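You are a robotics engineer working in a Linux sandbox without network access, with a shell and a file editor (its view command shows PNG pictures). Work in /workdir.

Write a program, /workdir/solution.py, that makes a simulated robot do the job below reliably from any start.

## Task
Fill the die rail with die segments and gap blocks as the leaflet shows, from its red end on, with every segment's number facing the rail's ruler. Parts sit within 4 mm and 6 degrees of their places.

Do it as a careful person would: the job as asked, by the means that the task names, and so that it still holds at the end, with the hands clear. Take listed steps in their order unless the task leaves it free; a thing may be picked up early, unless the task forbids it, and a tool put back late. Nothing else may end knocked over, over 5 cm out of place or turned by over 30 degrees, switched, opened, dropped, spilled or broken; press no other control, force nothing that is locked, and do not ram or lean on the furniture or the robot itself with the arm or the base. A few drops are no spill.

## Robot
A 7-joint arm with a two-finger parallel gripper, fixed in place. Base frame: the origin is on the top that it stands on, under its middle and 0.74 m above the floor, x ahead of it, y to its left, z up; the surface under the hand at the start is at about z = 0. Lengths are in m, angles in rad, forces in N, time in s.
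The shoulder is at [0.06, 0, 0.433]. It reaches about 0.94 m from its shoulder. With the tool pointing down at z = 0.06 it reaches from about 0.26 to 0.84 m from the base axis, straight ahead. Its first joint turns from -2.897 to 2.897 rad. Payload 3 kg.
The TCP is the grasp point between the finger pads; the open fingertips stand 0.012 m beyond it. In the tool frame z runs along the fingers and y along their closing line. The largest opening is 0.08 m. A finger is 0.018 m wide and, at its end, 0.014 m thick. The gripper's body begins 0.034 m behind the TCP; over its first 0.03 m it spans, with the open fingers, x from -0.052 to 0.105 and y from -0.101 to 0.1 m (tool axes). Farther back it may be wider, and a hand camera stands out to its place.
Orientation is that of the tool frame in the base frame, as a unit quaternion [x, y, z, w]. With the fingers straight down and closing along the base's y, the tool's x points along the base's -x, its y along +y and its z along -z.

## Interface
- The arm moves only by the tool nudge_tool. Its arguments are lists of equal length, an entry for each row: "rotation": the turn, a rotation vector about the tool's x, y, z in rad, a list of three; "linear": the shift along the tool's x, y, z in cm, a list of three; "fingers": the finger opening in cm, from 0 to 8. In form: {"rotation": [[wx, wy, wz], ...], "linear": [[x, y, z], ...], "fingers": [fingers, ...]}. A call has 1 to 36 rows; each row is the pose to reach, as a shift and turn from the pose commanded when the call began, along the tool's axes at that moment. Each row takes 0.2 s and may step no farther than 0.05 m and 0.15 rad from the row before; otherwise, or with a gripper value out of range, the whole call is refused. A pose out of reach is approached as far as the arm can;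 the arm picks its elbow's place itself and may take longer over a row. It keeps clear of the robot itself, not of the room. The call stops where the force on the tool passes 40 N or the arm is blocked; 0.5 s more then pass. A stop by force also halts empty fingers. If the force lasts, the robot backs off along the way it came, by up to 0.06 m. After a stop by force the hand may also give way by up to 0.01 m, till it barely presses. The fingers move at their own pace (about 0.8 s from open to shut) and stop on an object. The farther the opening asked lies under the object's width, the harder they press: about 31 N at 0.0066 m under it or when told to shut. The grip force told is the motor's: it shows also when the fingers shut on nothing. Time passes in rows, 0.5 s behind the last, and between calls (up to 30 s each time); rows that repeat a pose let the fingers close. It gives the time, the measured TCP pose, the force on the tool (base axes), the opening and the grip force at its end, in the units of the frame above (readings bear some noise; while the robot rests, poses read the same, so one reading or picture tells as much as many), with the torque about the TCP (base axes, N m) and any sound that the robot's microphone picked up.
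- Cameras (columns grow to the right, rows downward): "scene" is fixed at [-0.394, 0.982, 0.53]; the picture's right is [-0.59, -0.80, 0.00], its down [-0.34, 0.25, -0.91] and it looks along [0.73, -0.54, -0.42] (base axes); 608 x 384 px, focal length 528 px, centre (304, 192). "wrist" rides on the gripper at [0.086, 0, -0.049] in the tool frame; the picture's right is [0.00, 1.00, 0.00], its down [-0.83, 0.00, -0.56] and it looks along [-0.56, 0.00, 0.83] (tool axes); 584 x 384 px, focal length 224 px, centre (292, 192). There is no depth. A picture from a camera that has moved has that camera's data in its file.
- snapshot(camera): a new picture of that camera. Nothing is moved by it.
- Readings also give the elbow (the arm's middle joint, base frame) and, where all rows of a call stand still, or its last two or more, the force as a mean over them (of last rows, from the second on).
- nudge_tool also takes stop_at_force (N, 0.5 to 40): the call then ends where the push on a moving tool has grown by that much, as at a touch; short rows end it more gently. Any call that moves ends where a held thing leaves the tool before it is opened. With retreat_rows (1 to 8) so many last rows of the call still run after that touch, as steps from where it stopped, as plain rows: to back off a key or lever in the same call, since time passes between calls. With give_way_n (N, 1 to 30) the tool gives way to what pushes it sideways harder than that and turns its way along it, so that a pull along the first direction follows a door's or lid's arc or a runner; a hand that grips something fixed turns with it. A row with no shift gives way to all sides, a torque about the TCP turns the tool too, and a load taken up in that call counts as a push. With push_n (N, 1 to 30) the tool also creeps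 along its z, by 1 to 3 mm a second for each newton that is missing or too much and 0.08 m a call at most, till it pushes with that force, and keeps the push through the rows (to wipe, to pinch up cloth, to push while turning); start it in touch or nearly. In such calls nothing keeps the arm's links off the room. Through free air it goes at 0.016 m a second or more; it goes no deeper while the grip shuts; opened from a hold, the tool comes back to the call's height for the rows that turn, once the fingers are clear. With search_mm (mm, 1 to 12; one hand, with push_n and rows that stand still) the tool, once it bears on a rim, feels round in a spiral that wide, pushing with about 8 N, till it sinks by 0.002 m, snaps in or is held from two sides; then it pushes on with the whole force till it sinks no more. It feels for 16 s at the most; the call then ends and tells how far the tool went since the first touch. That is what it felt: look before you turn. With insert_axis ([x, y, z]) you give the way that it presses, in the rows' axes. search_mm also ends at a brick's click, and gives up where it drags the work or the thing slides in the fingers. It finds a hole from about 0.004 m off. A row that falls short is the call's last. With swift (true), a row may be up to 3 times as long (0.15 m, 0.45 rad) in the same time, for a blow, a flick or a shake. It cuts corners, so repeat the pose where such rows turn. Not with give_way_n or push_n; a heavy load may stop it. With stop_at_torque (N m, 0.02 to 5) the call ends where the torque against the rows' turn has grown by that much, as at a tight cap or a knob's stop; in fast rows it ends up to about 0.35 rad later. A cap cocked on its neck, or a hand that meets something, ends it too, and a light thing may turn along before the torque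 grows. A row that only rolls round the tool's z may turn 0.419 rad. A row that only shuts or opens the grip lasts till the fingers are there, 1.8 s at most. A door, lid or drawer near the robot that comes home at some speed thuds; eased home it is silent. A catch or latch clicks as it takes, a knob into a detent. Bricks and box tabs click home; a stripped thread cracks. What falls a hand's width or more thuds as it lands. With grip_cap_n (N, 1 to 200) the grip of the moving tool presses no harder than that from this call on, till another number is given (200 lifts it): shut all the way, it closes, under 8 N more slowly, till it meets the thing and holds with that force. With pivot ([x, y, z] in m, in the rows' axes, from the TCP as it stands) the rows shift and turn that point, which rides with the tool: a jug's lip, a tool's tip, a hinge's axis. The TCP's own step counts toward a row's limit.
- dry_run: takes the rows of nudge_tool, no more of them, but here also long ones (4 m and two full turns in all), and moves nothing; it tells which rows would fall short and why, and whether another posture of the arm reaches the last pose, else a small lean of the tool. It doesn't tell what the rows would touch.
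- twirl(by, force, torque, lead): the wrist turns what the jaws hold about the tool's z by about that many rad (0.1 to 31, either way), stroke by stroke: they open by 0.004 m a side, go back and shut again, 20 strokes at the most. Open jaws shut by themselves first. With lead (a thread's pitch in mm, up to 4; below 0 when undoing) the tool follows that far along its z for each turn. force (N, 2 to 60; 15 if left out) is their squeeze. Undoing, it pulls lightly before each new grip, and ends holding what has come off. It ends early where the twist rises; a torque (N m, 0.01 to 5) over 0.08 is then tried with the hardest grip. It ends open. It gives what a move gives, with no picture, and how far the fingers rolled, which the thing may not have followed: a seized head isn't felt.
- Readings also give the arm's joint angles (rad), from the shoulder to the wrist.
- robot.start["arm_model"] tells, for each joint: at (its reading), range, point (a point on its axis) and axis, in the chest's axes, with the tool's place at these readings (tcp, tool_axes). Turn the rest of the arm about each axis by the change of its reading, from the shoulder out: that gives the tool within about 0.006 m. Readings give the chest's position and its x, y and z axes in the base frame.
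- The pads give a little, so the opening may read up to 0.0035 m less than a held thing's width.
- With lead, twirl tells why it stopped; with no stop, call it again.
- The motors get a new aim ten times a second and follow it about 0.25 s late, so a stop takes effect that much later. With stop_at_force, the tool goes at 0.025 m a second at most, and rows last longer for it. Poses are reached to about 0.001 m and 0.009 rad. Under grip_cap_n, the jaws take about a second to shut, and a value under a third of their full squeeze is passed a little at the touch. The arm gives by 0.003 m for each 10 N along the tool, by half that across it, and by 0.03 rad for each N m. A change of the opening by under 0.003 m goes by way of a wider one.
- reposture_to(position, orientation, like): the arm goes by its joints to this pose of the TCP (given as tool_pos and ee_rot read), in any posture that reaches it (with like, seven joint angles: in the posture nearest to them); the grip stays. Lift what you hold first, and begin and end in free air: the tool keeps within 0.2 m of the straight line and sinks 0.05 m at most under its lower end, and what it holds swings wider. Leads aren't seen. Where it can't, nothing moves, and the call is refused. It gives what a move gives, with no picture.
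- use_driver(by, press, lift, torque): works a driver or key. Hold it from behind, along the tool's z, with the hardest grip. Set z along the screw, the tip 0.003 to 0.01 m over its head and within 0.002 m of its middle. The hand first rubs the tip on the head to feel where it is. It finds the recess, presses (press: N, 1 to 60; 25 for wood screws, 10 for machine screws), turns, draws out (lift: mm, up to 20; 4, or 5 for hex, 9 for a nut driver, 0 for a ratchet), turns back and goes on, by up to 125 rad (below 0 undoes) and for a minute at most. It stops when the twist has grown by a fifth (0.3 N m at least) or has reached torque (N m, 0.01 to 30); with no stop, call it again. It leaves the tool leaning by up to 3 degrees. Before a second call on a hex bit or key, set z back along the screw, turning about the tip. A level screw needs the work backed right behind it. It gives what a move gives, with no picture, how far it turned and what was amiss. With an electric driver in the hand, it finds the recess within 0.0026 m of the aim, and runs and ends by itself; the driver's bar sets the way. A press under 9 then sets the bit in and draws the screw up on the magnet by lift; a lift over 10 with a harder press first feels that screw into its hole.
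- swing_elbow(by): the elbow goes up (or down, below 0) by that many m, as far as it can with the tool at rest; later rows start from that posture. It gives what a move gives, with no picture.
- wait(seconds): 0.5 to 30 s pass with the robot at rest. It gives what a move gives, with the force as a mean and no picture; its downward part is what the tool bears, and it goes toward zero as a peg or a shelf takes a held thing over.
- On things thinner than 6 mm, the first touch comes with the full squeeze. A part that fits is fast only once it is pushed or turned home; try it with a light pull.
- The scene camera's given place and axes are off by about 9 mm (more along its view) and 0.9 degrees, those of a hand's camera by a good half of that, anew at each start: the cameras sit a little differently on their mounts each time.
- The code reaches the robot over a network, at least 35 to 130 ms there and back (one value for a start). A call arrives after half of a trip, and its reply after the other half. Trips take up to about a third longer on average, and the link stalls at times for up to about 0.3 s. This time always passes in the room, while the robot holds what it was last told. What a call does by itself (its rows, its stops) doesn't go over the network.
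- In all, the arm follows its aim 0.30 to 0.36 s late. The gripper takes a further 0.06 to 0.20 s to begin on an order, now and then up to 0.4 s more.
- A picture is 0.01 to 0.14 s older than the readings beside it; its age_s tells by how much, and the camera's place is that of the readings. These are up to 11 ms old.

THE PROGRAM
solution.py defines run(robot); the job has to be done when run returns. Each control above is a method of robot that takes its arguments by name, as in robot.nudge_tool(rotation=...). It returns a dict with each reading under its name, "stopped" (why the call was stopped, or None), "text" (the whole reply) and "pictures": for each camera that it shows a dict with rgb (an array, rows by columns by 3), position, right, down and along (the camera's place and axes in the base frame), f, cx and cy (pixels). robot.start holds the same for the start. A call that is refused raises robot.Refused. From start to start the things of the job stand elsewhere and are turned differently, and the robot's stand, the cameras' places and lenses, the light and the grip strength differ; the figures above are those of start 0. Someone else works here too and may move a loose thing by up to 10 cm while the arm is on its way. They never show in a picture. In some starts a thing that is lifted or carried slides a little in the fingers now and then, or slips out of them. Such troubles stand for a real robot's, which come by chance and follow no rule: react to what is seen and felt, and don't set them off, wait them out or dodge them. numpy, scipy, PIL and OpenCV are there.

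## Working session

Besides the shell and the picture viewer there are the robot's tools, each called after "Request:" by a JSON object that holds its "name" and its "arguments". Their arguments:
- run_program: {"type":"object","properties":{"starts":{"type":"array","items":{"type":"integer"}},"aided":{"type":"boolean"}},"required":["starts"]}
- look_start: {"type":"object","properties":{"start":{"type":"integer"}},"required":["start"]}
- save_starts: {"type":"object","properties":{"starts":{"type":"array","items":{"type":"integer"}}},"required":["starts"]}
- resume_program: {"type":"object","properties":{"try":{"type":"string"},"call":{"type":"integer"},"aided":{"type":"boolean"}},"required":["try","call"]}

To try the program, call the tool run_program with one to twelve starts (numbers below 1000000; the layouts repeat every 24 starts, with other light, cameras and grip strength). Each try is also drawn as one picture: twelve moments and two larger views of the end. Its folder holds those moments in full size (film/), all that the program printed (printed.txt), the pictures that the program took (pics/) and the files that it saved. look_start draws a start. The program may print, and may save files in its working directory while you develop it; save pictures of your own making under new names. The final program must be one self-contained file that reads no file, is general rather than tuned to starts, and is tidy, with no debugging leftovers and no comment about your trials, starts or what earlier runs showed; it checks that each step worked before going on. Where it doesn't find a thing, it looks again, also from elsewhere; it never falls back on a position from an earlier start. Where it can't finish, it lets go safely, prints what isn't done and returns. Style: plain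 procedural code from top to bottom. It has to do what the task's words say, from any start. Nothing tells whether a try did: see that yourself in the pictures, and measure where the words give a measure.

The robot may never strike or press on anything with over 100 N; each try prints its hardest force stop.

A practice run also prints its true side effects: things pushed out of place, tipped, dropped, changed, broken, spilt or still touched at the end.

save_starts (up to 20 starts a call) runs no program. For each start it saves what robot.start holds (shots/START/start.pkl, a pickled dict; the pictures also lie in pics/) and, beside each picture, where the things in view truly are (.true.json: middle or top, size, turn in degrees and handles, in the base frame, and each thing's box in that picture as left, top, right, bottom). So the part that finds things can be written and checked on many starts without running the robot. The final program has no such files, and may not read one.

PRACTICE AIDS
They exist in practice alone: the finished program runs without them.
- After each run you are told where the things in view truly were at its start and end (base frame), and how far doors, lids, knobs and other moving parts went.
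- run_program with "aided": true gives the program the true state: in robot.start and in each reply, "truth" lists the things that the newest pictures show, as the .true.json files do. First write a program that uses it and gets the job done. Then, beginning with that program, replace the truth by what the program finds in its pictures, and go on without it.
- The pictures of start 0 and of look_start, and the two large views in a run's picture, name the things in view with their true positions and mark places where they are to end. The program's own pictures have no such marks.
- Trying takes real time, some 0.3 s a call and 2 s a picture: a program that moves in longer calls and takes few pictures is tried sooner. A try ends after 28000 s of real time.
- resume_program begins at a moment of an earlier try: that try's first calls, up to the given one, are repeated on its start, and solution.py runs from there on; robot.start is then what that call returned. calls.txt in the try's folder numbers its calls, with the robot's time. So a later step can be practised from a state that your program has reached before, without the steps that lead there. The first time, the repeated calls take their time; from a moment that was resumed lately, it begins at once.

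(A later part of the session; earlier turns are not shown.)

```bash
cd /workdir && cat src/g_parts.py
```

```text
# ---------------------------------------------------------------- loose parts

# Tones against the mat's, each as a mean and a spread.
MAT_TONE = (-0.2, 0, 0), (0.3, 0.022, 0.016)
STEEL_TONE = (0.05, -0.24, 0.065), (0.45, 0.03, 0.025)
MIRROR_TONE = (-0.45, -0.085, 0.03), (0.28, 0.045, 0.02)
RACK_TONE = (0.9, -0.22, 0.07), (0.22, 0.02, 0.02)
RAIL_TONE = (-0.2, -0.28, 0.03), (0.35, 0.022, 0.02)
SHADE_TONE = (-1.4, -0.05, 0), (0.4, 0.08, 0.05)
TOP_LIGHT = 0.85
PATCH, CLOSE, FAINT = 70, 170.0, 6.5
BENCH_LENGTH, BENCH_WIDTH = np.arange(-546, 547, 6.0), np.arange(-252, 403, 6.0)


def likeness(tones, mean, spread):
    offsets = (tones - np.float32(mean)) / np.float32(spread)
    return np.exp(-0.5 * np.einsum("...i,...i", offsets, offsets)) / np.float32(np.prod(spread))


def paint_likeness(tones, kind, light):
    """How like a kind's paint the tones are, be it pure or blurred with the steel round it."""
    paint, grey = np.array(KINDS[kind][1]) + light * X, np.array(STEEL_TONE[0])
    hue = 0.03 + 0.1 * length((paint - grey)[1:])
    pale = paint + (0, 0.4, 0.4) * (grey - paint)
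    return 300 * hue ** 2 * (2 * likeness(tones, paint, (0.3, hue, hue)) + likeness(tones, pale, (0.3, hue, hue)))


def evidence(world, view, pixels, known):
    """How much better than the bare bench a part explains a table of pixels.

    There is a layer for a part's sides and one for its top: first for steel, then for each
    paint. With them comes the depth from which on the known things hide the rest."""
    eye, tones = view.at[:3, 3], tones_at(view, pixels)
    rays = np.insert((pixels - view.centre) / view.focal, 2, 1, -1) @ view.at[:3, :3].T
    groups = [layer(0), solids(world.racks, 1), solids([world.rail], 1),
              joined([STAND, view.fingers, solids(known + [world.leaflet], 2), moved(world.rail.at, RED_END)])]
    depths = np.array([np.min([ray_hits(eye, rays, *box) for box in zip(*group)], 0) for group in groups])
    behind, depth = depths.argmin(0), np.minimum(depths.min(0), 1e4)
    mat, steel, mirror, rack = (likeness(tones, *tone) for tone in (MAT_TONE, STEEL_TONE, MIRROR_TONE, RACK_TONE))
    dark, height = likeness(tones, *RAIL_TONE) + likeness(tones, *SHADE_TONE), eye[2] + depth * rays[..., 2]
    on_rack = rack + 0.3 * mirror + steel * np.where(height > RACK_TOP, 0.1, 1)
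    on_rail = dark + 0.3 * mirror + steel * np.where(height > RAIL_TOP, 0.15, 1)
    bare = mat + np.choose(behind, [0.1 * mirror, on_rack, on_rail, 0])
    layers = [(steel + mirror + mat) / 2 + dark * (behind == 2), steel + 0.2 * rack]
    layers += [paint_likeness(tones, kind, light) + 0.01 * steel for kind in KINDS for light in (0, TOP_LIGHT)]
    usable = (behind < 3) & in_frame(view, pixels, 0)
    return np.float32((np.log((np.array(layers) + 10) / (bare + 10)) - 0.3) * usable), depth


def patch_of(world, view, spot, known):
    """The evidence and the run of the edges in the piece of a picture round a spot."""
    middle, depth = project(view, spot)
    pitch = max(view.focal / depth, 0.7)
    steps = np.arange(-PATCH, PATCH + 1) * pitch
    pixels = middle + np.stack(np.meshgrid(steps, steps), -1)
    layers, depths = evidence(world, view, pixels, known)
    down, right = np.gradient(np.log(sample(view.rgb, pixels) + 20), axis=(0, 1))
    slope = right + 1j * down
    run = -(slope ** 2).mean(-1) / ((np.abs(slope) ** 2).mean(-1) + 1e-3) * (layers[0] != 0)
    lens = np.diag([view.focal / pitch, view.focal / pitch, 1])
    lens[:2, 2] = (view.centre - middle) / pitch + PATCH + 0.5
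    return SimpleNamespace(eye=view.at[:3, 3], lens=lens @ inverse(view.at)[:3], weight=min(200 / depth, 1.3),
                           layers=layers.reshape(len(layers), -1), run=run.ravel(), depths=depths.ravel())


def cells_of(patch, ats, points):
    """Where a part's points fall in a patch, as cells and as complex numbers, and which are in sight."""
    lenses = np.float32(patch.lens @ ats).swapaxes(0, 1)
    across, down, depth = lenses @ np.float32(np.insert(points, 3, 1, 1).T)
    across, down = np.clip(across / depth, 0, 2 * PATCH), np.clip(down / depth, 0, 2 * PATCH)
    cells = down.astype(np.int32) * (2 * PATCH + 1) + across.astype(np.int32)
    return cells, across + 1j * down, depth < patch.depths[cells] + 4


def match(kind, ats, patches, count):
    """The evidence for a part at each of the poses, from so many points of its skin and its rim."""
    shape = part_shape(kind)
    facing, rim = np.float32(shape.facing[:count]), shape.rim[:count]
    layer_of = shape.painted[:count] * (2 + 2 * list(KINDS).index(kind)) + (ats[:, 2, :3] @ facing.T > 0.5)
    total = np.zeros(len(ats))
    for patch in patches:
        toward = np.float32(np.einsum("nij,ni->nj", ats[:, :3, :3], unit(patch.eye - middle_of(ats))))
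        side = (toward @ np.float32(SIDES.T)).argmax(1)
        cells, _, seen = cells_of(patch, ats, shape.skin[:count])
        area = np.maximum(toward @ facing.T, 0) * (seen & shape.skin_seen[side, :count])
        colours = (area * patch.layers[layer_of, cells]).mean(1) * len(shape.skin) * SKIN_PATCH
        cells, where, seen = cells_of(patch, ats, rim[:, 0])
        way = np.conj(cells_of(patch, ats, rim[:, 0] + rim[:, 1])[1] - where)
        along = (way * way * patch.run[cells]).real / (np.abs(way) + 1e-6) - 0.1 * np.abs(way)
        lines = (along * (seen & shape.rim_seen[side, :count])).mean(1) * len(shape.rim) * RIM_PITCH
        total += patch.weight * (colours + 15 * lines)
    return total / sum(patch.weight for patch in patches) / 1000


def middle_of(at):
    """The middle of a part's body."""
    return place(at, 22 * Z[None])[..., 0, :]


def resting_poses(world, kind, spot):
    """Groups of poses in which a part may rest near a spot: on the mat, on a fixture or in its groove."""
    yaw, dx, dy = combinations(np.arange(0, 360, 20.0), (-8, 0, 8), (-8, 0, 8))
    levels, slotted = [0], []
    for fixture, top in [(world.rail, RAIL_TOP)] + [(rack, RACK_TOP) for rack in world.racks]:
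        if clearance(flat(*spot[:2], 0.0, top)[None, None], np.zeros(3), solids([fixture]))[0] < 8:
            along, turn = combinations(np.arange(-16, 17, 4.0), (0.0, 180))
            slotted.append(fixture.at @ flat(place(inverse(fixture.at), spot[None])[0, 0] + along, 0, turn, top - TANG))
            levels.append(top)
    return slotted + [flat(spot[0] + dx, spot[1] + dy, yaw, level) @ rest
                      for level in levels for rest in part_shape(kind).rests]


def improved(parts, patches, steps, count):
    """The parts after shifts and turns on the table that raise their evidence, the best first."""
    moves = np.concatenate([np.zeros((1, 3)), np.eye(3), -np.eye(3)]) * (1, 1, 2)
    better = []
    for kind in dict.fromkeys(part.kind for part in parts):
        ats = np.array([part.at for part in parts if part.kind == kind])
        for step in steps:
            middles = pose(middle_of(ats))[:, None]
            tried = middles @ flat(*(moves * step).T) @ inverse(middles) @ ats[:, None]
            scores = match(kind, tried.reshape(-1, 4, 4), patches, count).reshape(len(ats), -1)
            ats = tried[np.arange(len(ats)), scores.argmax(1)]
        better += [new_part(kind, at, score) for at, score in zip(ats, scores.max(1))]
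    return sorted(better, key=lambda part: -part.score)


def new_part(kind, at, score=0.0):
    return SimpleNamespace(kind=kind, shape=part_shape(kind), at=at, score=score, moves=0, views=[])


def guesses(world, spot, patches):
    """Parts that may lie at a spot, the likeliest first."""
    parts = []
    for kind in KINDS:
        for ats in resting_poses(world, kind, spot):
            scores = match(kind, ats, patches, 50)
            parts += [new_part(kind, ats[index], scores[index]) for index in np.argsort(-scores)[:4]]
    parts = improved(sorted(parts, key=lambda part: -part.score)[:130], patches, (4, 3, 2), 120)[:20]
    parts += [new_part(kind, part.at @ turn) for part in parts[:2] for kind in KINDS
              for turn in pose(turn=[0 * Z, 180 * Z]) if (kind == "gap") == (part.kind == "gap")]
    return improved(improved(parts, patches, (3, 2, 1.5), 250)[:14], patches, (1.2, 0.8, 0.6), 700)


def unexplained(world, views, points):
    """How strongly the pictures show an unknown part over each point of a grid on the bench."""
    points = points[:, None] + np.outer((14, 29, 41), Z)
    total, weights = np.zeros((2,) + points.shape[:2])
    for view in views:
        pixels, depth = project(view, points)
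        seen = in_frame(view, pixels).all(1) & (unit(view.at[:3, 3] - points[:, 1])[:, 2] > 0.45)
        if seen.any():
            layers, limit = evidence(world, view, pixels[seen], world.parts)
            weight = (depth[seen] < limit) * np.minimum(300 / depth[seen], 1.3) ** 2
            total[seen] += np.clip(layers[1:].max(0), -3, 3) * weight
            weights[seen] += weight
    return total / (weights + 0.3)


def rivals(one, other):
    """Whether two guesses differ in kind or in which way round the part lies."""
    turns = flat(0, 0, np.array([0.0, 180] if one.kind == "gap" else [0.0]))
    return one.kind != other.kind or length(turn_of(inverse(one.at) @ other.at @ turns)).min() > 35


def others_than(world, part):
    return [other for other in world.parts if other is not part]


def in_groove(world, part):
    return abs(place(inverse(world.rail.at), middle_of(part.at)[None])[0, 1]) < 3 and abs(part.at[2, 3] - RAIL_TOP + TANG) < 1


def measure(world, part, views):
    """Fit a part to the edges in the pictures, along the groove or on the table; gives how well they bear it out."""
    obstacles = joined([scenery(world), moved(part.at, part.shape.core, -0.6)]
                       + [solids([other], -0.6) for other in others_than(world, part)])
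    play = (1.5, 0.5, 0, 0, 0, 0) if in_groove(world, part) else (1.5, 1.5, 0, 0, 0, 2)
    fit_edges(world, [part], views, obstacles, (3, 2.5, 2, 1.5, 1.5), play, world.rail.at)
    return edge_support(part, views, obstacles)


def finalists(world, spot, views):
    """The few distinct parts that may lie at a spot, ranked by their evidence and their edges."""
    parts = []
    for part in guesses(world, spot, [patch_of(world, view, spot, world.parts) for view in views]):
        if len(parts) < 6 and all(rivals(part, other) for other in parts):
            part.support = measure(world, part, views)
            part.raw = part.score  # DEV
            part.score, part.views = part.score + 10 * part.support, views
            parts.append(part)
    return sorted(parts, key=lambda part: -part.score)


def identify(world, spot, since):
    """Look at a spot from more and more sides till it is plain what lies there; None if nothing does."""
    views, part = views_of(world, spot, 1.35 * CLOSE, since)[:4], None
    for _ in range(5):
        if len(views) >= 2:
            part, *rest = finalists(world, spot, views)
            print('  guess', len(views), [(o.kind, round(o.raw, 1), round(o.support, 2)) for o in [part] + rest[:1]], place(inverse(world.rail.at), middle_of(part.at)[None])[0].round(), round(part.at[2, 2], 1))  # DEV
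            if part.score < FAINT:
                return None
            if all(other.score < part.score - 1.3 for other in rest) or len(views) >= 5:
                break
            spot = middle_of(part.at)
        if not any(look_at(world, spot, CLOSE * factor, views) for factor in (1, 1.3, 1.7, 2.3)):
            break
        views = views + world.views[-1:]
    return part


def find_parts(world, since, lengthwise, crosswise, least):
    """Identify all that the pictures from a given one on show on a stretch of the bench, and that isn't known."""
    grid = bench(world, lengthwise, crosswise, 0)
    plate = STAND[0][:1], STAND[1][:1] * (1, 1, 10)
    open_ground = clearance(pose(grid)[:, None], np.zeros(3), joined([plate, solids([world.leaflet])])) > 0
    strength, stale = np.zeros((len(grid), 3), np.float32), open_ground
    while True:
        strength[stale] = unexplained(world, world.views[since:], grid[stale])
        smooth = cv2.blur(strength.reshape(len(lengthwise), len(crosswise), 3), (3, 3)).max(-1).ravel() * open_ground
        if smooth.max() < least:
            return
        spot = grid[smooth.argmax()]
        peak = (length(grid - spot) < 20) & (smooth > 0.9 * smooth.max())
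        print('spot', round(smooth.max(), 1), place(inverse(world.rail.at), spot[None])[0].round())  # DEV
        part = identify(world, grid[peak].mean(0) + 25 * Z, since)
        if part:
            world.parts.append(part)
        open_ground = open_ground & (length(grid - spot) > (10 if part else 35))
        stale = open_ground & (length(grid - spot) < 130)


def find_parts_near(world, since, point, least):
    lengthwise, crosswise = place(inverse(world.rail.at), point[None])[0, :2] - (RAIL_ROOM / 2, 0)
    find_parts(world, since, BENCH_LENGTH[np.abs(BENCH_LENGTH - lengthwise) < 120],
               BENCH_WIDTH[np.abs(BENCH_WIDTH - crosswise) < 120], least)


def take_stock(world, since, kept):
    """Forget the parts, but for some, and find them anew."""
    world.parts = kept
    cover(world, bench(world, np.linspace(-440, 440, 5), (-120, 60, 240)), 330, 2, since)
    find_parts(world, since, BENCH_LENGTH, BENCH_WIDTH, 0.95)


def confirm(world, part, view):
    """Whether a new picture shows a part where it is thought to be; if so, it is measured again."""
    spot = middle_of(part.at)
    patches = [patch_of(world, view, spot, others_than(world, part))]
    same = improved([part], patches, (1.5, 1, 0.7, 0.5), 700)[0]
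    best = guesses(world, spot, patches)[0]
    print('  confirm', part.kind, round(same.score, 1), best.kind, round(best.score, 1), 'shift', length(middle_of(same.at) - spot).round(1))  # DEV
    if same.score < max(FAINT, 0.85 * best.score) or length(middle_of(same.at) - spot) > 3:
        return False
    part.views = part.views + [view]
    measure(world, part, part.views)
    return True


def look_again(world, part, since):
    """Forget a part, and see what there is round the place where it was."""
    spot = middle_of(part.at) * (1, 1, 0) + 25 * Z
    world.parts = others_than(world, part)
    cover(world, spot[None], 1.3 * CLOSE, 2, since)
    find_parts_near(world, since, spot, 0.95)


def read_leaflet(world):
    """The kinds of part that the leaflet's steps show, in their order."""
    board, order = world.leaflet.at @ BOARD, []
    inks = (np.array([tone for _, tone in KINDS.values()]) - (0.55, -0.22, 0.07)) * (1, 0.75, 0.75)
    spots = np.concatenate([np.column_stack(combinations((-1.5, 0, 1.5), (-2, 0, 2), 0)),
                            np.column_stack(combinations((-24, -20, 22, 26), (8, 12), 0))])
    for row, column in (divmod(panel, 4) for panel in range(1, 12)):
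        if RAIL_ROOM - sum(KINDS[kind][0] for kind in order) < 15:
            break
        points = place(board, spots + (-152.5 + 100.5 * column, 227.5 - 88 * row, 0))
        for distance in (230, 270, 320, None):
            sharpness = [unit(view.at[:3, 3] - points[4]) @ board[:3, 2] / project(view, points[4])[1]
                         * (in_frame(view, project(view, points)[0]) & unhidden(view.at[:3, 3], points, view.fingers)).all()
                         for view in world.views]
            if max(sharpness) > 1 / 350 or not distance:
                break
            look_at(world, points[4], distance, facing=board[:3, 2], slant=0)
        view = world.views[np.argmax(sharpness)]
        tones = tones_at(view, project(view, points)[0][None])[0]
        misses = length((np.median(tones[:9], 0) - np.median(tones[9:], 0) - inks) * (0.4, 1, 1))
        print('  ink', list(KINDS)[misses.argmin()], np.sort(misses)[:2].round(2))  # DEV
        if misses.min() > 0.35:
            raise RuntimeError(f"step {len(order) + 2} of the leaflet can't be read")
        order.append(list(KINDS)[misses.argmin()])
    return order
```

```bash
cd /workdir && cat src/i_plan.py src/j_work.py; cat dev/shim.py dev/mk.sh dev/lib.py dev/draw.py
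```

```text
# ---------------------------------------------------------------- planning

PAD_POINTS = np.column_stack(combinations(np.arange(-7.5, 8, 3), 0, np.arange(-9.0, 11, 2.75)))
SLACKS = np.array([7.0, 14, 28])
LEAD = 4.0


def things_round(world, part):
    return joined([world.walls, solids([world.rail] + world.racks + others_than(world, part))])


def obstacles_to(world, part):
    return joined([things_round(world, part), layer(0)])


def grips_on(part, skews):
    """Ways to grip a part as it lies.

    Gives the tool's poses, the part's poses in the shut hand, the widths and the costs."""
    flip, skew, tilt, aside, height = combinations((0.0, 180), skews, np.arange(-60, 61, 10.0),
                                                   (0.0, -3, 3, -7, 7, -12, 12, -18, 18), np.arange(-2, 19, 2.0))
    groups = []
    for axis, (middle, half) in enumerate(zip(*part.shape.jaws)):
        across = part.at[:3, axis]
        if abs(across[2]) < 0.35:
            level = frame((part.at @ middle)[:3, 3], across, across * across[2] - Z)
            centred = level @ flat(0, 0, flip) @ pose(np.column_stack([aside, 0 * aside, -height]))
            leaning = pose(turn=np.outer(tilt, Y))
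            holds = inverse(centred @ leaning) @ part.at
            touching = (np.abs(place(inverse(holds @ middle), PAD_POINTS)) < half).all(-1)
            share = touching.mean(1)
            centre = touching @ PAD_POINTS / np.maximum(touching.sum(1), 1)[:, None]
            lever = (place(holds, part.shape.weight_at[None])[:, 0] - centre) * (1, 0, 0.4)
            cost = (4 * np.maximum(0.8 - share, 0) + length(lever) * part.shape.half / 200
                    + (tilt / 50) ** 2 + np.abs(skew) / 8 + (axis == 2))
            columns = centred @ flat(0, 0, skew) @ leaning, holds, 2 * half[axis] + 0 * cost, cost
            groups.append([column[share > 0.27] for column in columns])
    return joined(groups)


def tightness(room):
    """What it costs to have little room; infinite where there is too little."""
    return np.where(room > 1.5, 0.3 * np.maximum(4.5 - room, 0), np.inf)


def way_out(world, tool, joints, opening, load, obstacles):
    """A posture above all parts from which a straight move leads to a low pose; None if there is none."""
    for way in (Z, unit(Z - tool[:3, 2]), -tool[:3, 2]):
        path = pose(np.outer(np.arange(0, 250, 5), way)) @ tool
        path = path[:np.argmax(hand_room(path, opening, layer(PARTS_TOP), load) > 11) + 1]
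        hand, held = hand_room(path, opening, obstacles), clearance(path[:, None] @ load[0], load[1], obstacles)
        if hand.min() > 1.4 and held.min() > min(held[0], 1.5) - 0.5:
            postures_on_it, found = solve_joints(world.arm, path, np.tile(joints, (len(path), 1)), 10, 0)
            if found.all() and arm_room(world.arm, postures_on_it, obstacles).min() > 3:
                return postures_on_it[-1]
    return None


def slot_pose(world, start, kind):
    """Where a part sits in the rail if it begins so far from the red end."""
    return world.rail.at @ pose((start + KINDS[kind][0] / 2, 0, RAIL_TOP - TANG))


def free_spots(world, obstacles):
    """Spots on the mat with room all round, at an easy reach and near the rail."""
    spots = bench(world, np.arange(-400, 401, 25), np.arange(-230, 231, 23), 30)
    room = clearance(pose(spots)[:, None], np.array([0, 0, 25]), obstacles, 85)
    cost = (np.abs(length(spots[:, :2]) - 480) / 150 + length(spots - bench(world, 0, 0)) / 300
            + (85 - room) / 15)
    chosen = []
    for spot in spots[np.argsort(cost)]:
        if len(chosen) < 4 and all(length(spot - other) > 60 for other in chosen):
            chosen.append(spot)
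    return np.array(chosen)


def rail_landings(world, part, slot):
    """Poses from which a part settles into its slot: on it, or a little higher and leaning away from the arm."""
    away = np.sign((slot[:3, 3] - SHOULDER) @ slot[:3, 1])
    return [SimpleNamespace(ats=(slot @ pose((0, 0, drop + 3), -away * lean * X) @ flat(0, 0, turn, -3))[None],
                            cost=drop / 6 + lean / 8, slot=slot, drop=drop)
            for drop, lean in ((0, 0), (4, 0), (7, 0), (5, 7), (6, 11), (6, 15))
            for turn in ((0.0, 180.0) if part.kind == "gap" else (0.0,))]


def mat_landings(world, part):
    """Groups of poses on free spots of the mat: upright, or lying so that the part can be stood up next."""
    things = things_round(world, part)
    spots = free_spots(world, things)
    index, yaw = combinations(np.arange(len(spots)), np.arange(-150, 181, 30.0))
    level = flat(*spots[index, :2].T, heading(world.rail.at[:3, 0]) + yaw)
    groups = []
    for rest, cost in zip(part.shape.rests, (2.5, 7, 7, 8, 8)):
        ats, upright = level @ rest, rest[2, 2] > 0.9
        crest = ats[:, :3, 2]
        tools = frame(middle_of(ats), ats[:, :3, 1] if upright else np.cross(crest, Z), -Z - 0.58 * crest)
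        groups.append(SimpleNamespace(ats=ats, cost=cost + 3 * part.moves, slot=None, drop=0, next=tools,
                                      bother=index / 8 + np.abs(yaw) / 300 * upright))
    return groups


def landing_costs(landing, holds, widths, obstacles):
    """What each hold costs where the part is let go, as far as that is the same for all of the group."""
    tools = landing.ats[0] @ inverse(holds)
    cost = (np.degrees(np.arccos(np.clip(-tools[:, 2, 2], -1, 1))) / 60) ** 2 + landing.cost
    cost[tools[:, 2, 2] > -0.3] = np.inf
    checks = [(0 * X, SLACKS[0], layer(0))]
    if landing.slot is not None:
        cost[np.abs(holds[:, 1, 1]) < 0.9] = np.inf
        checks = [(0 * X, -1, obstacles), (0 * X, SLACKS[0], obstacles), (LEAD * landing.slot[:3, 0], -1, obstacles)]
    room = np.full(len(holds), 6.0)
    for shift, slack, things in checks:
        left = np.isfinite(cost) & (room > 0)
        room[left] = np.minimum(room[left], hand_room(pose(shift) @ tools[left], widths[left] + slack, things, enough=6))
    return cost + tightness(room)


def plan_landing(world, part, landing, hold, width):
    """The pose of a group at which the arm best lets go of a part; None if it can at none."""
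    things, tools = things_round(world, part), landing.ats @ inverse(hold)
    joints, cost = postures(world.arm, tools)
    if landing.slot is None:
        room = np.minimum(hand_room(tools, width + SLACKS[1], things), hand_room(landing.next, WIDEST, things))
        cost += tightness(room - 6) + postures(world.arm, landing.next)[1] + landing.bother
    for best in np.argsort(cost)[:min(3, np.isfinite(cost).sum())]:
        above = way_out(world, tools[best], joints[best], width + SLACKS[0], moved(hold, part.shape.solid),
                        joined([things, layer(0)]))
        if above is not None:
            return SimpleNamespace(at=landing.ats[best], above=above, path=tool_at(world.arm, above) @ inverse(tools[best]),
                                   slot=landing.slot, drop=landing.drop, cost=cost[best])
    return None


def usable_grips(world, part, skews):
    """The grips on a part that have room and are within the arm's reach."""
    tools, holds, widths, cost = grips_on(part, skews)
    around = joined([obstacles_to(world, part), solids([part])])
    openings = np.minimum(widths + SLACKS[:, None], WIDEST)
    rooms = np.array([hand_room(tools, opening, around, enough=6) for opening in openings])
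    cost = cost + tightness(rooms.max(0))
    for failed in world.failed_grips:
        cost += 1.5 * (length((tools - failed)[:, :3] * (20, 20, 20, 1)).max(1) < 6)
    kept = np.argsort(cost)
    kept = kept[np.isfinite(cost[kept]) & in_reach(tools[kept])]
    _, firsts, turns = np.unique(tools[kept, :3, 1:3].round(3).reshape(-1, 6), True, True, axis=0)
    joints, effort = postures(world.arm, tools[kept[firsts]])
    return SimpleNamespace(tools=tools[kept], holds=holds[kept], widths=widths[kept], turns=turns, joints=joints[turns],
                           openings=openings[rooms.argmax(0)[kept], kept], costs=cost[kept] + effort[turns])


def plan_pick(world, part, slot):
    """The best grip from which a part can go into its slot, or else to a better place; None if there is none."""
    obstacles, best = obstacles_to(world, part), SimpleNamespace(cost=np.inf)
    groups = ([] if slot is None else rail_landings(world, part, slot)) + mat_landings(world, part)
    for skews, good_enough in (((0.0,), 6), ((-12.0, 12, -25, 25), 0)):
        grips = usable_grips(world, part, skews)
        for landing in groups:
            left = np.nonzero(grips.costs + landing.cost < best.cost)[0]
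            totals = np.full(len(grips.costs), np.inf)
            totals[left] = grips.costs[left] + landing_costs(landing, grips.holds[left], grips.widths[left], obstacles)
            order = np.argsort(totals)
            for index in order[np.sort(np.unique(grips.turns[order], True)[1])][:8]:
                if totals[index] < best.cost - 0.3:
                    tool, hold, width = grips.tools[index], grips.holds[index], grips.widths[index]
                    load = moved(inverse(tool) @ part.at, part.shape.solid)
                    above = way_out(world, tool, grips.joints[index], grips.openings[index], load, obstacles)
                    end = above is not None and plan_landing(world, part, landing, hold, width)
                    if end and totals[index] + end.cost < best.cost:
                        best = SimpleNamespace(cost=totals[index] + end.cost, grip=inverse(part.at) @ tool, hold=hold,
                                               width=width, opening=grips.openings[index], above=above, landing=end)
        if best.cost < good_enough:
            break
    return best if np.isfinite(best.cost) else None


# ---------------------------------------------------------------- handling

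def still_holding(world):
    return world.gap > world.width - 6


def let_go(world, opening, above):
    world.held = None
    set_fingers(world, opening)
    glide(world, above, 10)


def pick(world, part, plan):
    """Grip a part and lift it; true if it is in the hand, else the parts there are looked at again."""
    set_fingers(world, plan.opening)
    if travel(world, plan.above):
        above, since, known = world.aim, len(world.views), len(world.parts)
        if not confirm(world, part, take_picture(world)):
            look_again(world, part, since)
            return False
        find_parts_near(world, since, middle_of(part.at), 2.2)
        if len(world.parts) > known or not travel(world, plan.above):
            return False
        tool, world.width = part.at @ plan.grip, plan.width
        if glide(world, tool, 5, stop_at_force=8):
            print('  at grip', (inverse(tool) @ world.tool)[:3, 3].round(1), turn_of(inverse(tool) @ world.tool).round(1), world.force)  # DEV
            world.hold = pose((inverse(world.tool) @ tool)[:3, 3] * (1, 0, 1)) @ plan.hold
            set_fingers(world, 0)
            print('  gripped', round(world.gap, 1), plan.width, world.force)  # DEV
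            if still_holding(world) and world.gap < plan.width + 2.5:
                world.held = part
                glide(world, above, 10)
                print('  lifted', round(world.gap, 1), world.force)  # DEV
                if still_holding(world):
                    return True
        let_go(world, plan.opening, above)
        look_again(world, part, len(world.views))
    world.failed_grips.append(part.at @ plan.grip)
    return False


def check_hold(world):
    """Measure how the part sits in the fingers; true if it has slid."""
    view, shape = take_picture(world), world.held.shape
    dx, dz, pitch = combinations((0.0, -6, 6), (0.0, 6, -6, 12), (0.0, -12, 12, -24, 24))
    best = None
    for slide in pose(np.column_stack([dx, 0 * dx, dz]), np.outer(pitch, Y)):
        guess = new_part(world.held.kind, world.tool @ slide @ world.hold)
        fit_edges(world, [guess], [view], moved(guess.at, shape.core, -0.6), (8, 8, 6, 6, 4, 4, 3, 2, 1.5),
                  (4, 1, 4, 0.3, 6, 0.3), world.tool)
        guess.score = edge_support(guess, [view], moved(guess.at, shape.core, -0.6)) + 0.08 * (best is None)
        if best is None or guess.score > best.score:
            best = guess
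        if best.score > 0.78:
            break
    slide = inverse(world.tool) @ best.at @ inverse(world.hold)
    print('  in hand', slide[:3, 3].round(1), turn_of(slide).round(1), round(best.score, 2))  # DEV
    hold = pose(slide[:3, 3] * (1, 0, 1), turn_of(slide) * Y) @ world.hold
    slid = length(place(hold, shape.corners) - place(world.hold, shape.corners)).max() > 2.5
    if slid:
        world.hold = hold
    return slid


def short_of(world, at):
    """How far the part in the hand is above a pose."""
    return (world.tool @ world.hold)[2, 3] - at[2, 3]


def lower_into_rail(world, landing, spare):
    """Lower the part in the hand into the groove and slide it toward the red end; true if it went in.

    The height at which it is held up tells whether it met the part before it, the far end or the groove's rim."""
    along, across = landing.slot[:3, 0], landing.slot[:3, 1]
    lead, offsets = min(LEAD, spare / 2), [0, 1.3, -1.3, 2.6, -2.6, 0]
    for _ in range(5):
        shift = pose(lead * along + offsets[0] * across)
        tool = shift @ raised(landing.at, 0.7) @ inverse(world.hold)
        glide(world, shift @ landing.path @ landing.at @ inverse(world.hold))
        glide(world, tool, 3, stop_at_force=5)
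        short = short_of(world, landing.at)
        print('  lowered', round(lead, 1), offsets[0], (inverse(landing.at) @ world.tool @ world.hold)[:3, 3].round(1), world.force)  # DEV
        if not still_holding(world):
            return False
        if short < 4:
            touched = not glide(world, pose(-(lead + 6) * along + max(short - 0.7, 0) * Z) @ tool, 1, stop_at_force=7)
            print('  slid', touched, (inverse(landing.at) @ world.tool @ world.hold)[:3, 3].round(1), world.force)  # DEV
            return True
        if short + landing.drop > 28.5:
            lead += min(spare / 4, 2.5)
        elif short + landing.drop > 15:
            lead -= 0.8
        else:
            offsets.pop(0)
    return False


def lower_onto_mat(world, landing):
    """Set the part in the hand down by touch; true if it came down to the mat."""
    tool = landing.at @ inverse(world.hold)
    if glide(world, raised(tool, 6), 5, stop_at_force=5):
        glide(world, raised(tool, -2.0), 1.2, stop_at_force=3)
    print('  set down', (inverse(landing.at) @ world.tool @ world.hold)[:3, 3].round(1), world.force)  # DEV
    return short_of(world, landing.at) < 8


def best_landing(world, part, slot):
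    """Where the part in the hand is best let go, as it sits in the fingers now; None if nowhere."""
    obstacles, best = obstacles_to(world, part), None
    for group in ([] if slot is None else rail_landings(world, part, slot)) + mat_landings(world, part):
        cost = landing_costs(group, world.hold[None], np.array([world.width]), obstacles)[0]
        if cost < (best.cost if best else np.inf):
            landing = plan_landing(world, part, group, world.hold, world.width)
            if landing and (best is None or landing.cost + cost < best.cost):
                best = SimpleNamespace(**{**vars(landing), "cost": landing.cost + cost})
    return best


def abandon(world):
    """Set down whatever is still in the hand, on a free spot if one can be reached, and open the fingers."""
    part = world.held
    if still_holding(world):
        tools = raised(pose(free_spots(world, things_round(world, part)) * (1, 1, 0)), 170) @ pose(turn=turn_of(world.tool))
        joints, effort = postures(world.arm, tools)
        if np.isfinite(effort.min()):
            travel(world, joints[effort.argmin()])
        glide(world, raised(world.tool, 10 - world.tool[2, 3]), 5, stop_at_force=4)
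    part.at = world.tool @ world.hold
    let_go(world, min(world.width + SLACKS[1], WIDEST), raised(world.aim, max(130 - world.tool[2, 3], 0)))


def put(world, part, landing, slot, spare):
    """Take the part in the hand to its slot or to a free spot, let it go there and see how it lies."""
    for _ in range(4):
        there = travel(world, landing.above)
        if not still_holding(world):
            break
        above = world.aim
        if there and not check_hold(world):
            if lower_onto_mat(world, landing) if landing.slot is None else lower_into_rail(world, landing, spare):
                part.at = landing.at if landing.slot is None else settled(landing)
                part.views, part.moves = [], part.moves + 1
                let_go(world, min(world.width + SLACKS[0], WIDEST), above)
                since = len(world.views)
                if landing.slot is not None:
                    take_picture(world)
                elif not confirm(world, part, take_picture(world)):
                    look_again(world, part, since)
                return
            if not still_holding(world):
                break
            glide(world, above, 10)
            slot = None
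        landing = best_landing(world, part, slot)
        if landing is None:
            break
    print('  abandon', round(world.gap, 1))  # DEV
    abandon(world)
    look_again(world, part, len(world.views))


def settled(landing):
    """The pose that a part takes in its slot."""
    return landing.slot @ flat(0, 0, 0.0 if landing.at[:3, 0] @ landing.slot[:3, 0] > 0 else 180.0)


def sits_in(part, kind, slot):
    """Whether a part is of the kind and sits in the slot, with its number to the ruler."""
    offset = (inverse(slot) @ part.at)[:3, 3]
    turns = flat(0, 0, np.array([0.0, 180] if kind == "gap" else [0.0]))
    return (part.kind == kind and (np.abs(offset) < (3.2, 2.5, 2.5)).all()
            and length(turn_of(inverse(slot) @ part.at @ turns)).min() < 6)


def fill_rail(world, order):
    starts = np.cumsum([0] + [KINDS[kind][0] for kind in order])
    slots = [slot_pose(world, start, kind) for start, kind in zip(starts, order)]
    for _ in range(30):
        seated = [next((part for part in world.parts if sits_in(part, kind, slot)), None) for kind, slot in zip(order, slots)]
        if None not in seated:
            cover(world, bench(world, (-90, 0, 90), 0, 60), 170, 2, len(world.views))
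            return
        index = seated.index(None)
        loose = [part for part in world.parts if part.kind == order[index] and all(part is not other for other in seated)]
        if not loose:
            print('restock')  # DEV
            take_stock(world, len(world.views), [part for part in seated if part])
            continue
        plans = [(plan_pick(world, part, slots[index]), part) for part in loose]
        plans = [entry for entry in plans if entry[0]]
        if not plans:
            raise RuntimeError(f"the {order[index]} part can't be gripped")
        plan, part = min(plans, key=lambda entry: entry[0].cost - 2 * entry[1].moves)
        print(index, part.kind, 'XYZ'[np.abs(plan.hold[1, :3]).argmax()], 'tilt %.0f' % np.degrees(np.arccos(-(part.at @ plan.grip)[2, 2])), plan.grip[:3, 3].round(), 'op', plan.opening, 'rail' if plan.landing.slot is not None else 'mat', plan.landing.drop, 'cost %.1f' % plan.cost, 'call', len(world.robot.log))  # DEV
        if pick(world, part, plan):
            put(world, part, plan.landing, slots[index], RAIL_ROOM - starts[index + 1])
    raise RuntimeError("too many tries")


def run(robot):
    world = SimpleNamespace(robot=robot, arm=arm_from(robot.start), held=None, opening=WIDEST, mount=np.eye(4),
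                            views=[], mat=MAT, walls=STAND, floor=LEAFLET_TOP, fixtures=[], parts=[], failed_grips=[])
    robot.world = world  # DEV
    note(world, robot.start)
    world.aim = world.tool
    world.camera = inverse(world.tool) @ view_from(world, robot.start["pictures"]["wrist"]).given
    survey(world)
    print('survey', len(world.views), world.mount[:3, 3].round(1), turn_of(world.mount).round(2))  # DEV
    order = read_leaflet(world)
    take_stock(world, 0, [])
    print('stock', len(world.views), [part.kind for part in world.parts])  # DEV
    fill_rail(world, order)
    print('done', len(world.views))  # DEV


# ---- development shim (not part of the final program)
import pickle as _pk, time as _time, traceback as _tb
class _Cap(BaseException): pass
class _Rec:
    def __init__(s, robot):
        s._r = robot; s.start = robot.start; s.Refused = robot.Refused; s.log = [('start', {}, robot.start)]; s.states = {}; s.t = _time.time()
    def __getattr__(s, name):
        f = getattr(s._r, name)
        def call(**k):
            w = s.world
            if len(s.log) > 650: raise _Cap()
            s.states[len(s.log)] = dict(mount=w.mount.copy(), fix=[f.at.copy() for f in w.fixtures], parts=[(p.kind, p.at.copy()) for p in w.parts], held=w.held and w.held.kind, hold=getattr(w, 'hold', None))
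            try: r = f(**k)
            except s.Refused as e:
                s.log.append((name, k, e.args)); raise
            s.log.append((name, k, r)); return r
        return call
_run = run
def run(robot):
    rec = _Rec(robot); t = _time.time(); c = _time.process_time()
    import sys as _sys; _out = _sys.stdout; _sys.stdout = open('out.txt', 'w')
    np.set_printoptions(suppress=True, legacy='1.25')
    try: _run(rec)
    except (Exception, _Cap): print(_tb.format_exc())
    finally:
        _sys.stdout.close(); _sys.stdout = _out; print(''.join(open('out.txt').readlines()[-2:]).strip()[-200:])
        _pk.dump(rec.log, open('log.pkl', 'wb')); _pk.dump(rec.states, open('states.pkl', 'wb'))
        print('real %.0f s, cpu %.0f s, calls %d' % (_time.time() - t, _time.process_time() - c, len(rec.log)))
#!/bin/bash
cd /workdir; cat src/*.py "$@" > solution.py; python -m py_compile solution.py
import pickle,glob,json,sys,time,os
import numpy as np
np.set_printoptions(precision=2,suppress=True,linewidth=170)
def source(upto='z'):
    return ''.join(open(f).read() for f in sorted(glob.glob('/workdir/src/*.py')) if os.path.basename(f)[0]<=upto)
def load_src(g,upto='z'):
    open('/tmp/_sol%d.py'%os.getpid(),'w').write(source(upto))
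    exec(compile(source(upto),'/tmp/_sol%d.py'%os.getpid(),'exec'),g)
def log_of(run): return pickle.load(open(f'/workdir/runs/{run}/log.pkl','rb'))
def pics_of(log): return [r['pictures'][k['camera']] for n,k,r in log if n=='snapshot']
def truth_of(log):
    th={}
    for n,k,r in log:
        if isinstance(r,dict):
            for t in r.get('truth') or []: th[t['name'],tuple(np.round(t['centre'],2))]=t
    return list(th.values())
WIDE={int(d.split('start')[1])%24:d.split('/')[-1] for p in('011','012','013') for d in glob.glob(f'/workdir/runs/{p}_*')}
def overlay(view,things,s=3,box=None,obst=None,gam=0.75):
    im=cv2.resize((255*(np.clip(getattr(view,'raw',view.rgb),0,255)/255)**gam).astype('u1'),None,fx=s,fy=s,interpolation=cv2.INTER_CUBIC)
    ob=solids(things,-0.6) if obst is None else obst
    for t in things:
        rim=visible_rim(view,t,ob)
        for u in project(view,place(t.at,rim[:,0]))[0]:
            cv2.circle(im,tuple(int(round(v)) for v in (u+.5)*s-.5),1,(255,0,255),-1)
    if box is not None:
        x0,y0,x1,y1=[max(int(v*s),0) for v in box]; im=im[y0:y1,x0:x1]
    return np.ascontiguousarray(im)
def world007():
    w=SimpleNamespace(mount=np.eye(4),views=[])
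    for e in pickle.load(open('/workdir/runs/007_start0/log.pkl','rb')):
        if e['cam']!='wrist': continue
        s=e['state'];w.tool=pose(np.array(s['tool_pos'])*1000,Rotation.from_quat(s['ee_rot']).as_rotvec(degrees=True));w.gap=s['finger_gap']*1000
        v=view_from(w,e['pic']);v.raw=e['pic']['rgb'];w.views.append(v)
    return w
def world_of(log,upto=None):
    st=log[0][2];w=SimpleNamespace(mount=np.eye(4),views=[],mat=MAT,arm=arm_from(st),held=None,opening=80.)
    for n,k,r in log[:upto]:
        if not isinstance(r,dict): continue
        if 'tool_pos' in r: note(w,r)
        if 'wrist' in (r.get('pictures') or {}):
            v=view_from(w,r['pictures']['wrist']);v.raw=r['pictures']['wrist']['rgb'];w.views.append(v)
    c=st['pictures']['scene'];w.look=1000*(c['position']+c['along']*(0.1-c['position'][2])/c['along'][2])
    return w
def true_fixtures(log):
    th=truth_of(log);d={t['name'].split()[0]:t for t in th}
    if 'teal' in d: t=d['teal'];c=flat(*np.array(t['centre'][:2])*1000,t['yaw'])@flat(-430,-115,0.)
    elif 'pink' in d: t=d['pink'];c=flat(*np.array(t['centre'][:2])*1000,t['yaw'])@flat(240,-115,0.)
    else: return None
    lf=d.get('leaflet')
    return c@flat(-134,0,0.),c@flat(-270,115,0.),c@flat(270,115,0.),None if lf is None else flat(*np.array(lf['centre'][:2])*1000,lf['yaw'])@flat(0,-96.5,0.)
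def err(a,b):
    d=inverse(b)@a;return np.r_[d[:2,3],(turn_of(d)[2]+90)%180-90]
def fixed_world(run):
    log=log_of(run);w=world_of(log);w.views=w.views[1:];w.mount,ats=pickle.load(open(f'/workdir/runs/{run}/fix.pkl','rb'))
    w.fixtures=[SimpleNamespace(shape=s,at=a) for s,a in zip((RAIL,LEAFLET,RACK,RACK),ats)];w.rail,w.leaflet=w.fixtures[:2];w.racks=w.fixtures[2:]
    for v in w.views: v.at=v.given@w.mount
    w.truth=[t for t in truth_of(log) if t['name']!='leaflet'];w.parts=[];set_walls(w);w.floor=PARTS_TOP
    return w
def true_part(t,side=1):
    kind=t['name'].split()[0];sh=part_shape(kind)
    return SimpleNamespace(kind=kind,shape=sh,at=flat(*np.array(t['centre'][:2])*1000,t['yaw'],t['centre'][2]*1000)@pose(turn=side*t['tilt']*X)@pose(-sh.top/2*Z))
def crop(view,things,c,half=45,size=220,obst=None):
    m,dp=project(view,c);r=half*view.focal/dp;s=size/(2*r)
    M=np.array([[s,0,size/2-s*m[0]],[0,s,size/2-s*m[1]]])
    im=cv2.warpAffine((255*(np.clip(getattr(view,'raw',view.rgb),0,255)/255)**.7).astype('u1'),M,(size,size),flags=cv2.INTER_CUBIC)
    for t in things:
        rim=visible_rim(view,t,solids([t],-.6) if obst is None else obst)
        if len(rim):
            for u in project(view,place(t.at,rim[:,0]))[0]:
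                q=M@np.r_[u,1];cv2.circle(im,(int(round(q[0])),int(round(q[1]))),0,(255,0,255),-1)
    return im
def differs(a,b):
    if a.kind!=b.kind: return True
    d=inverse(a.at)@b.at;t=length(turn_of(d))
    if a.kind=='gap': t=min(t,length(turn_of(d@pose(turn=180*Z))))
    return t>35
_logs={}
def world_at(run,i):
    """world as it was just after call i (states are taken just before it)"""
    if run not in _logs: _logs.clear();_logs[run]=log_of(run),pickle.load(open(f'/workdir/runs/{run}/states.pkl','rb'))
    log,S=_logs[run];s=S[i];w=world_of(log,i+1);w.camera=inverse(w.tool)@w.views[-1].given;w.views=w.views[1:];w.mount=s['mount']
    w.fixtures=[SimpleNamespace(shape=sh,at=a) for sh,a in zip((RAIL,LEAFLET,RACK,RACK),s['fix'])];w.rail,w.leaflet=w.fixtures[:2];w.racks=w.fixtures[2:]
    for v in w.views: v.at=v.given@w.mount
    w.parts=[new_part(*p) for p in s['parts']];w.hold=s['hold'];w.held=s['held'] and next(p for p in w.parts if p.kind==s['held']);set_walls(w);w.floor=PARTS_TOP
    w.truth=log[i][2].get('truth');w.log=log
    return w
```

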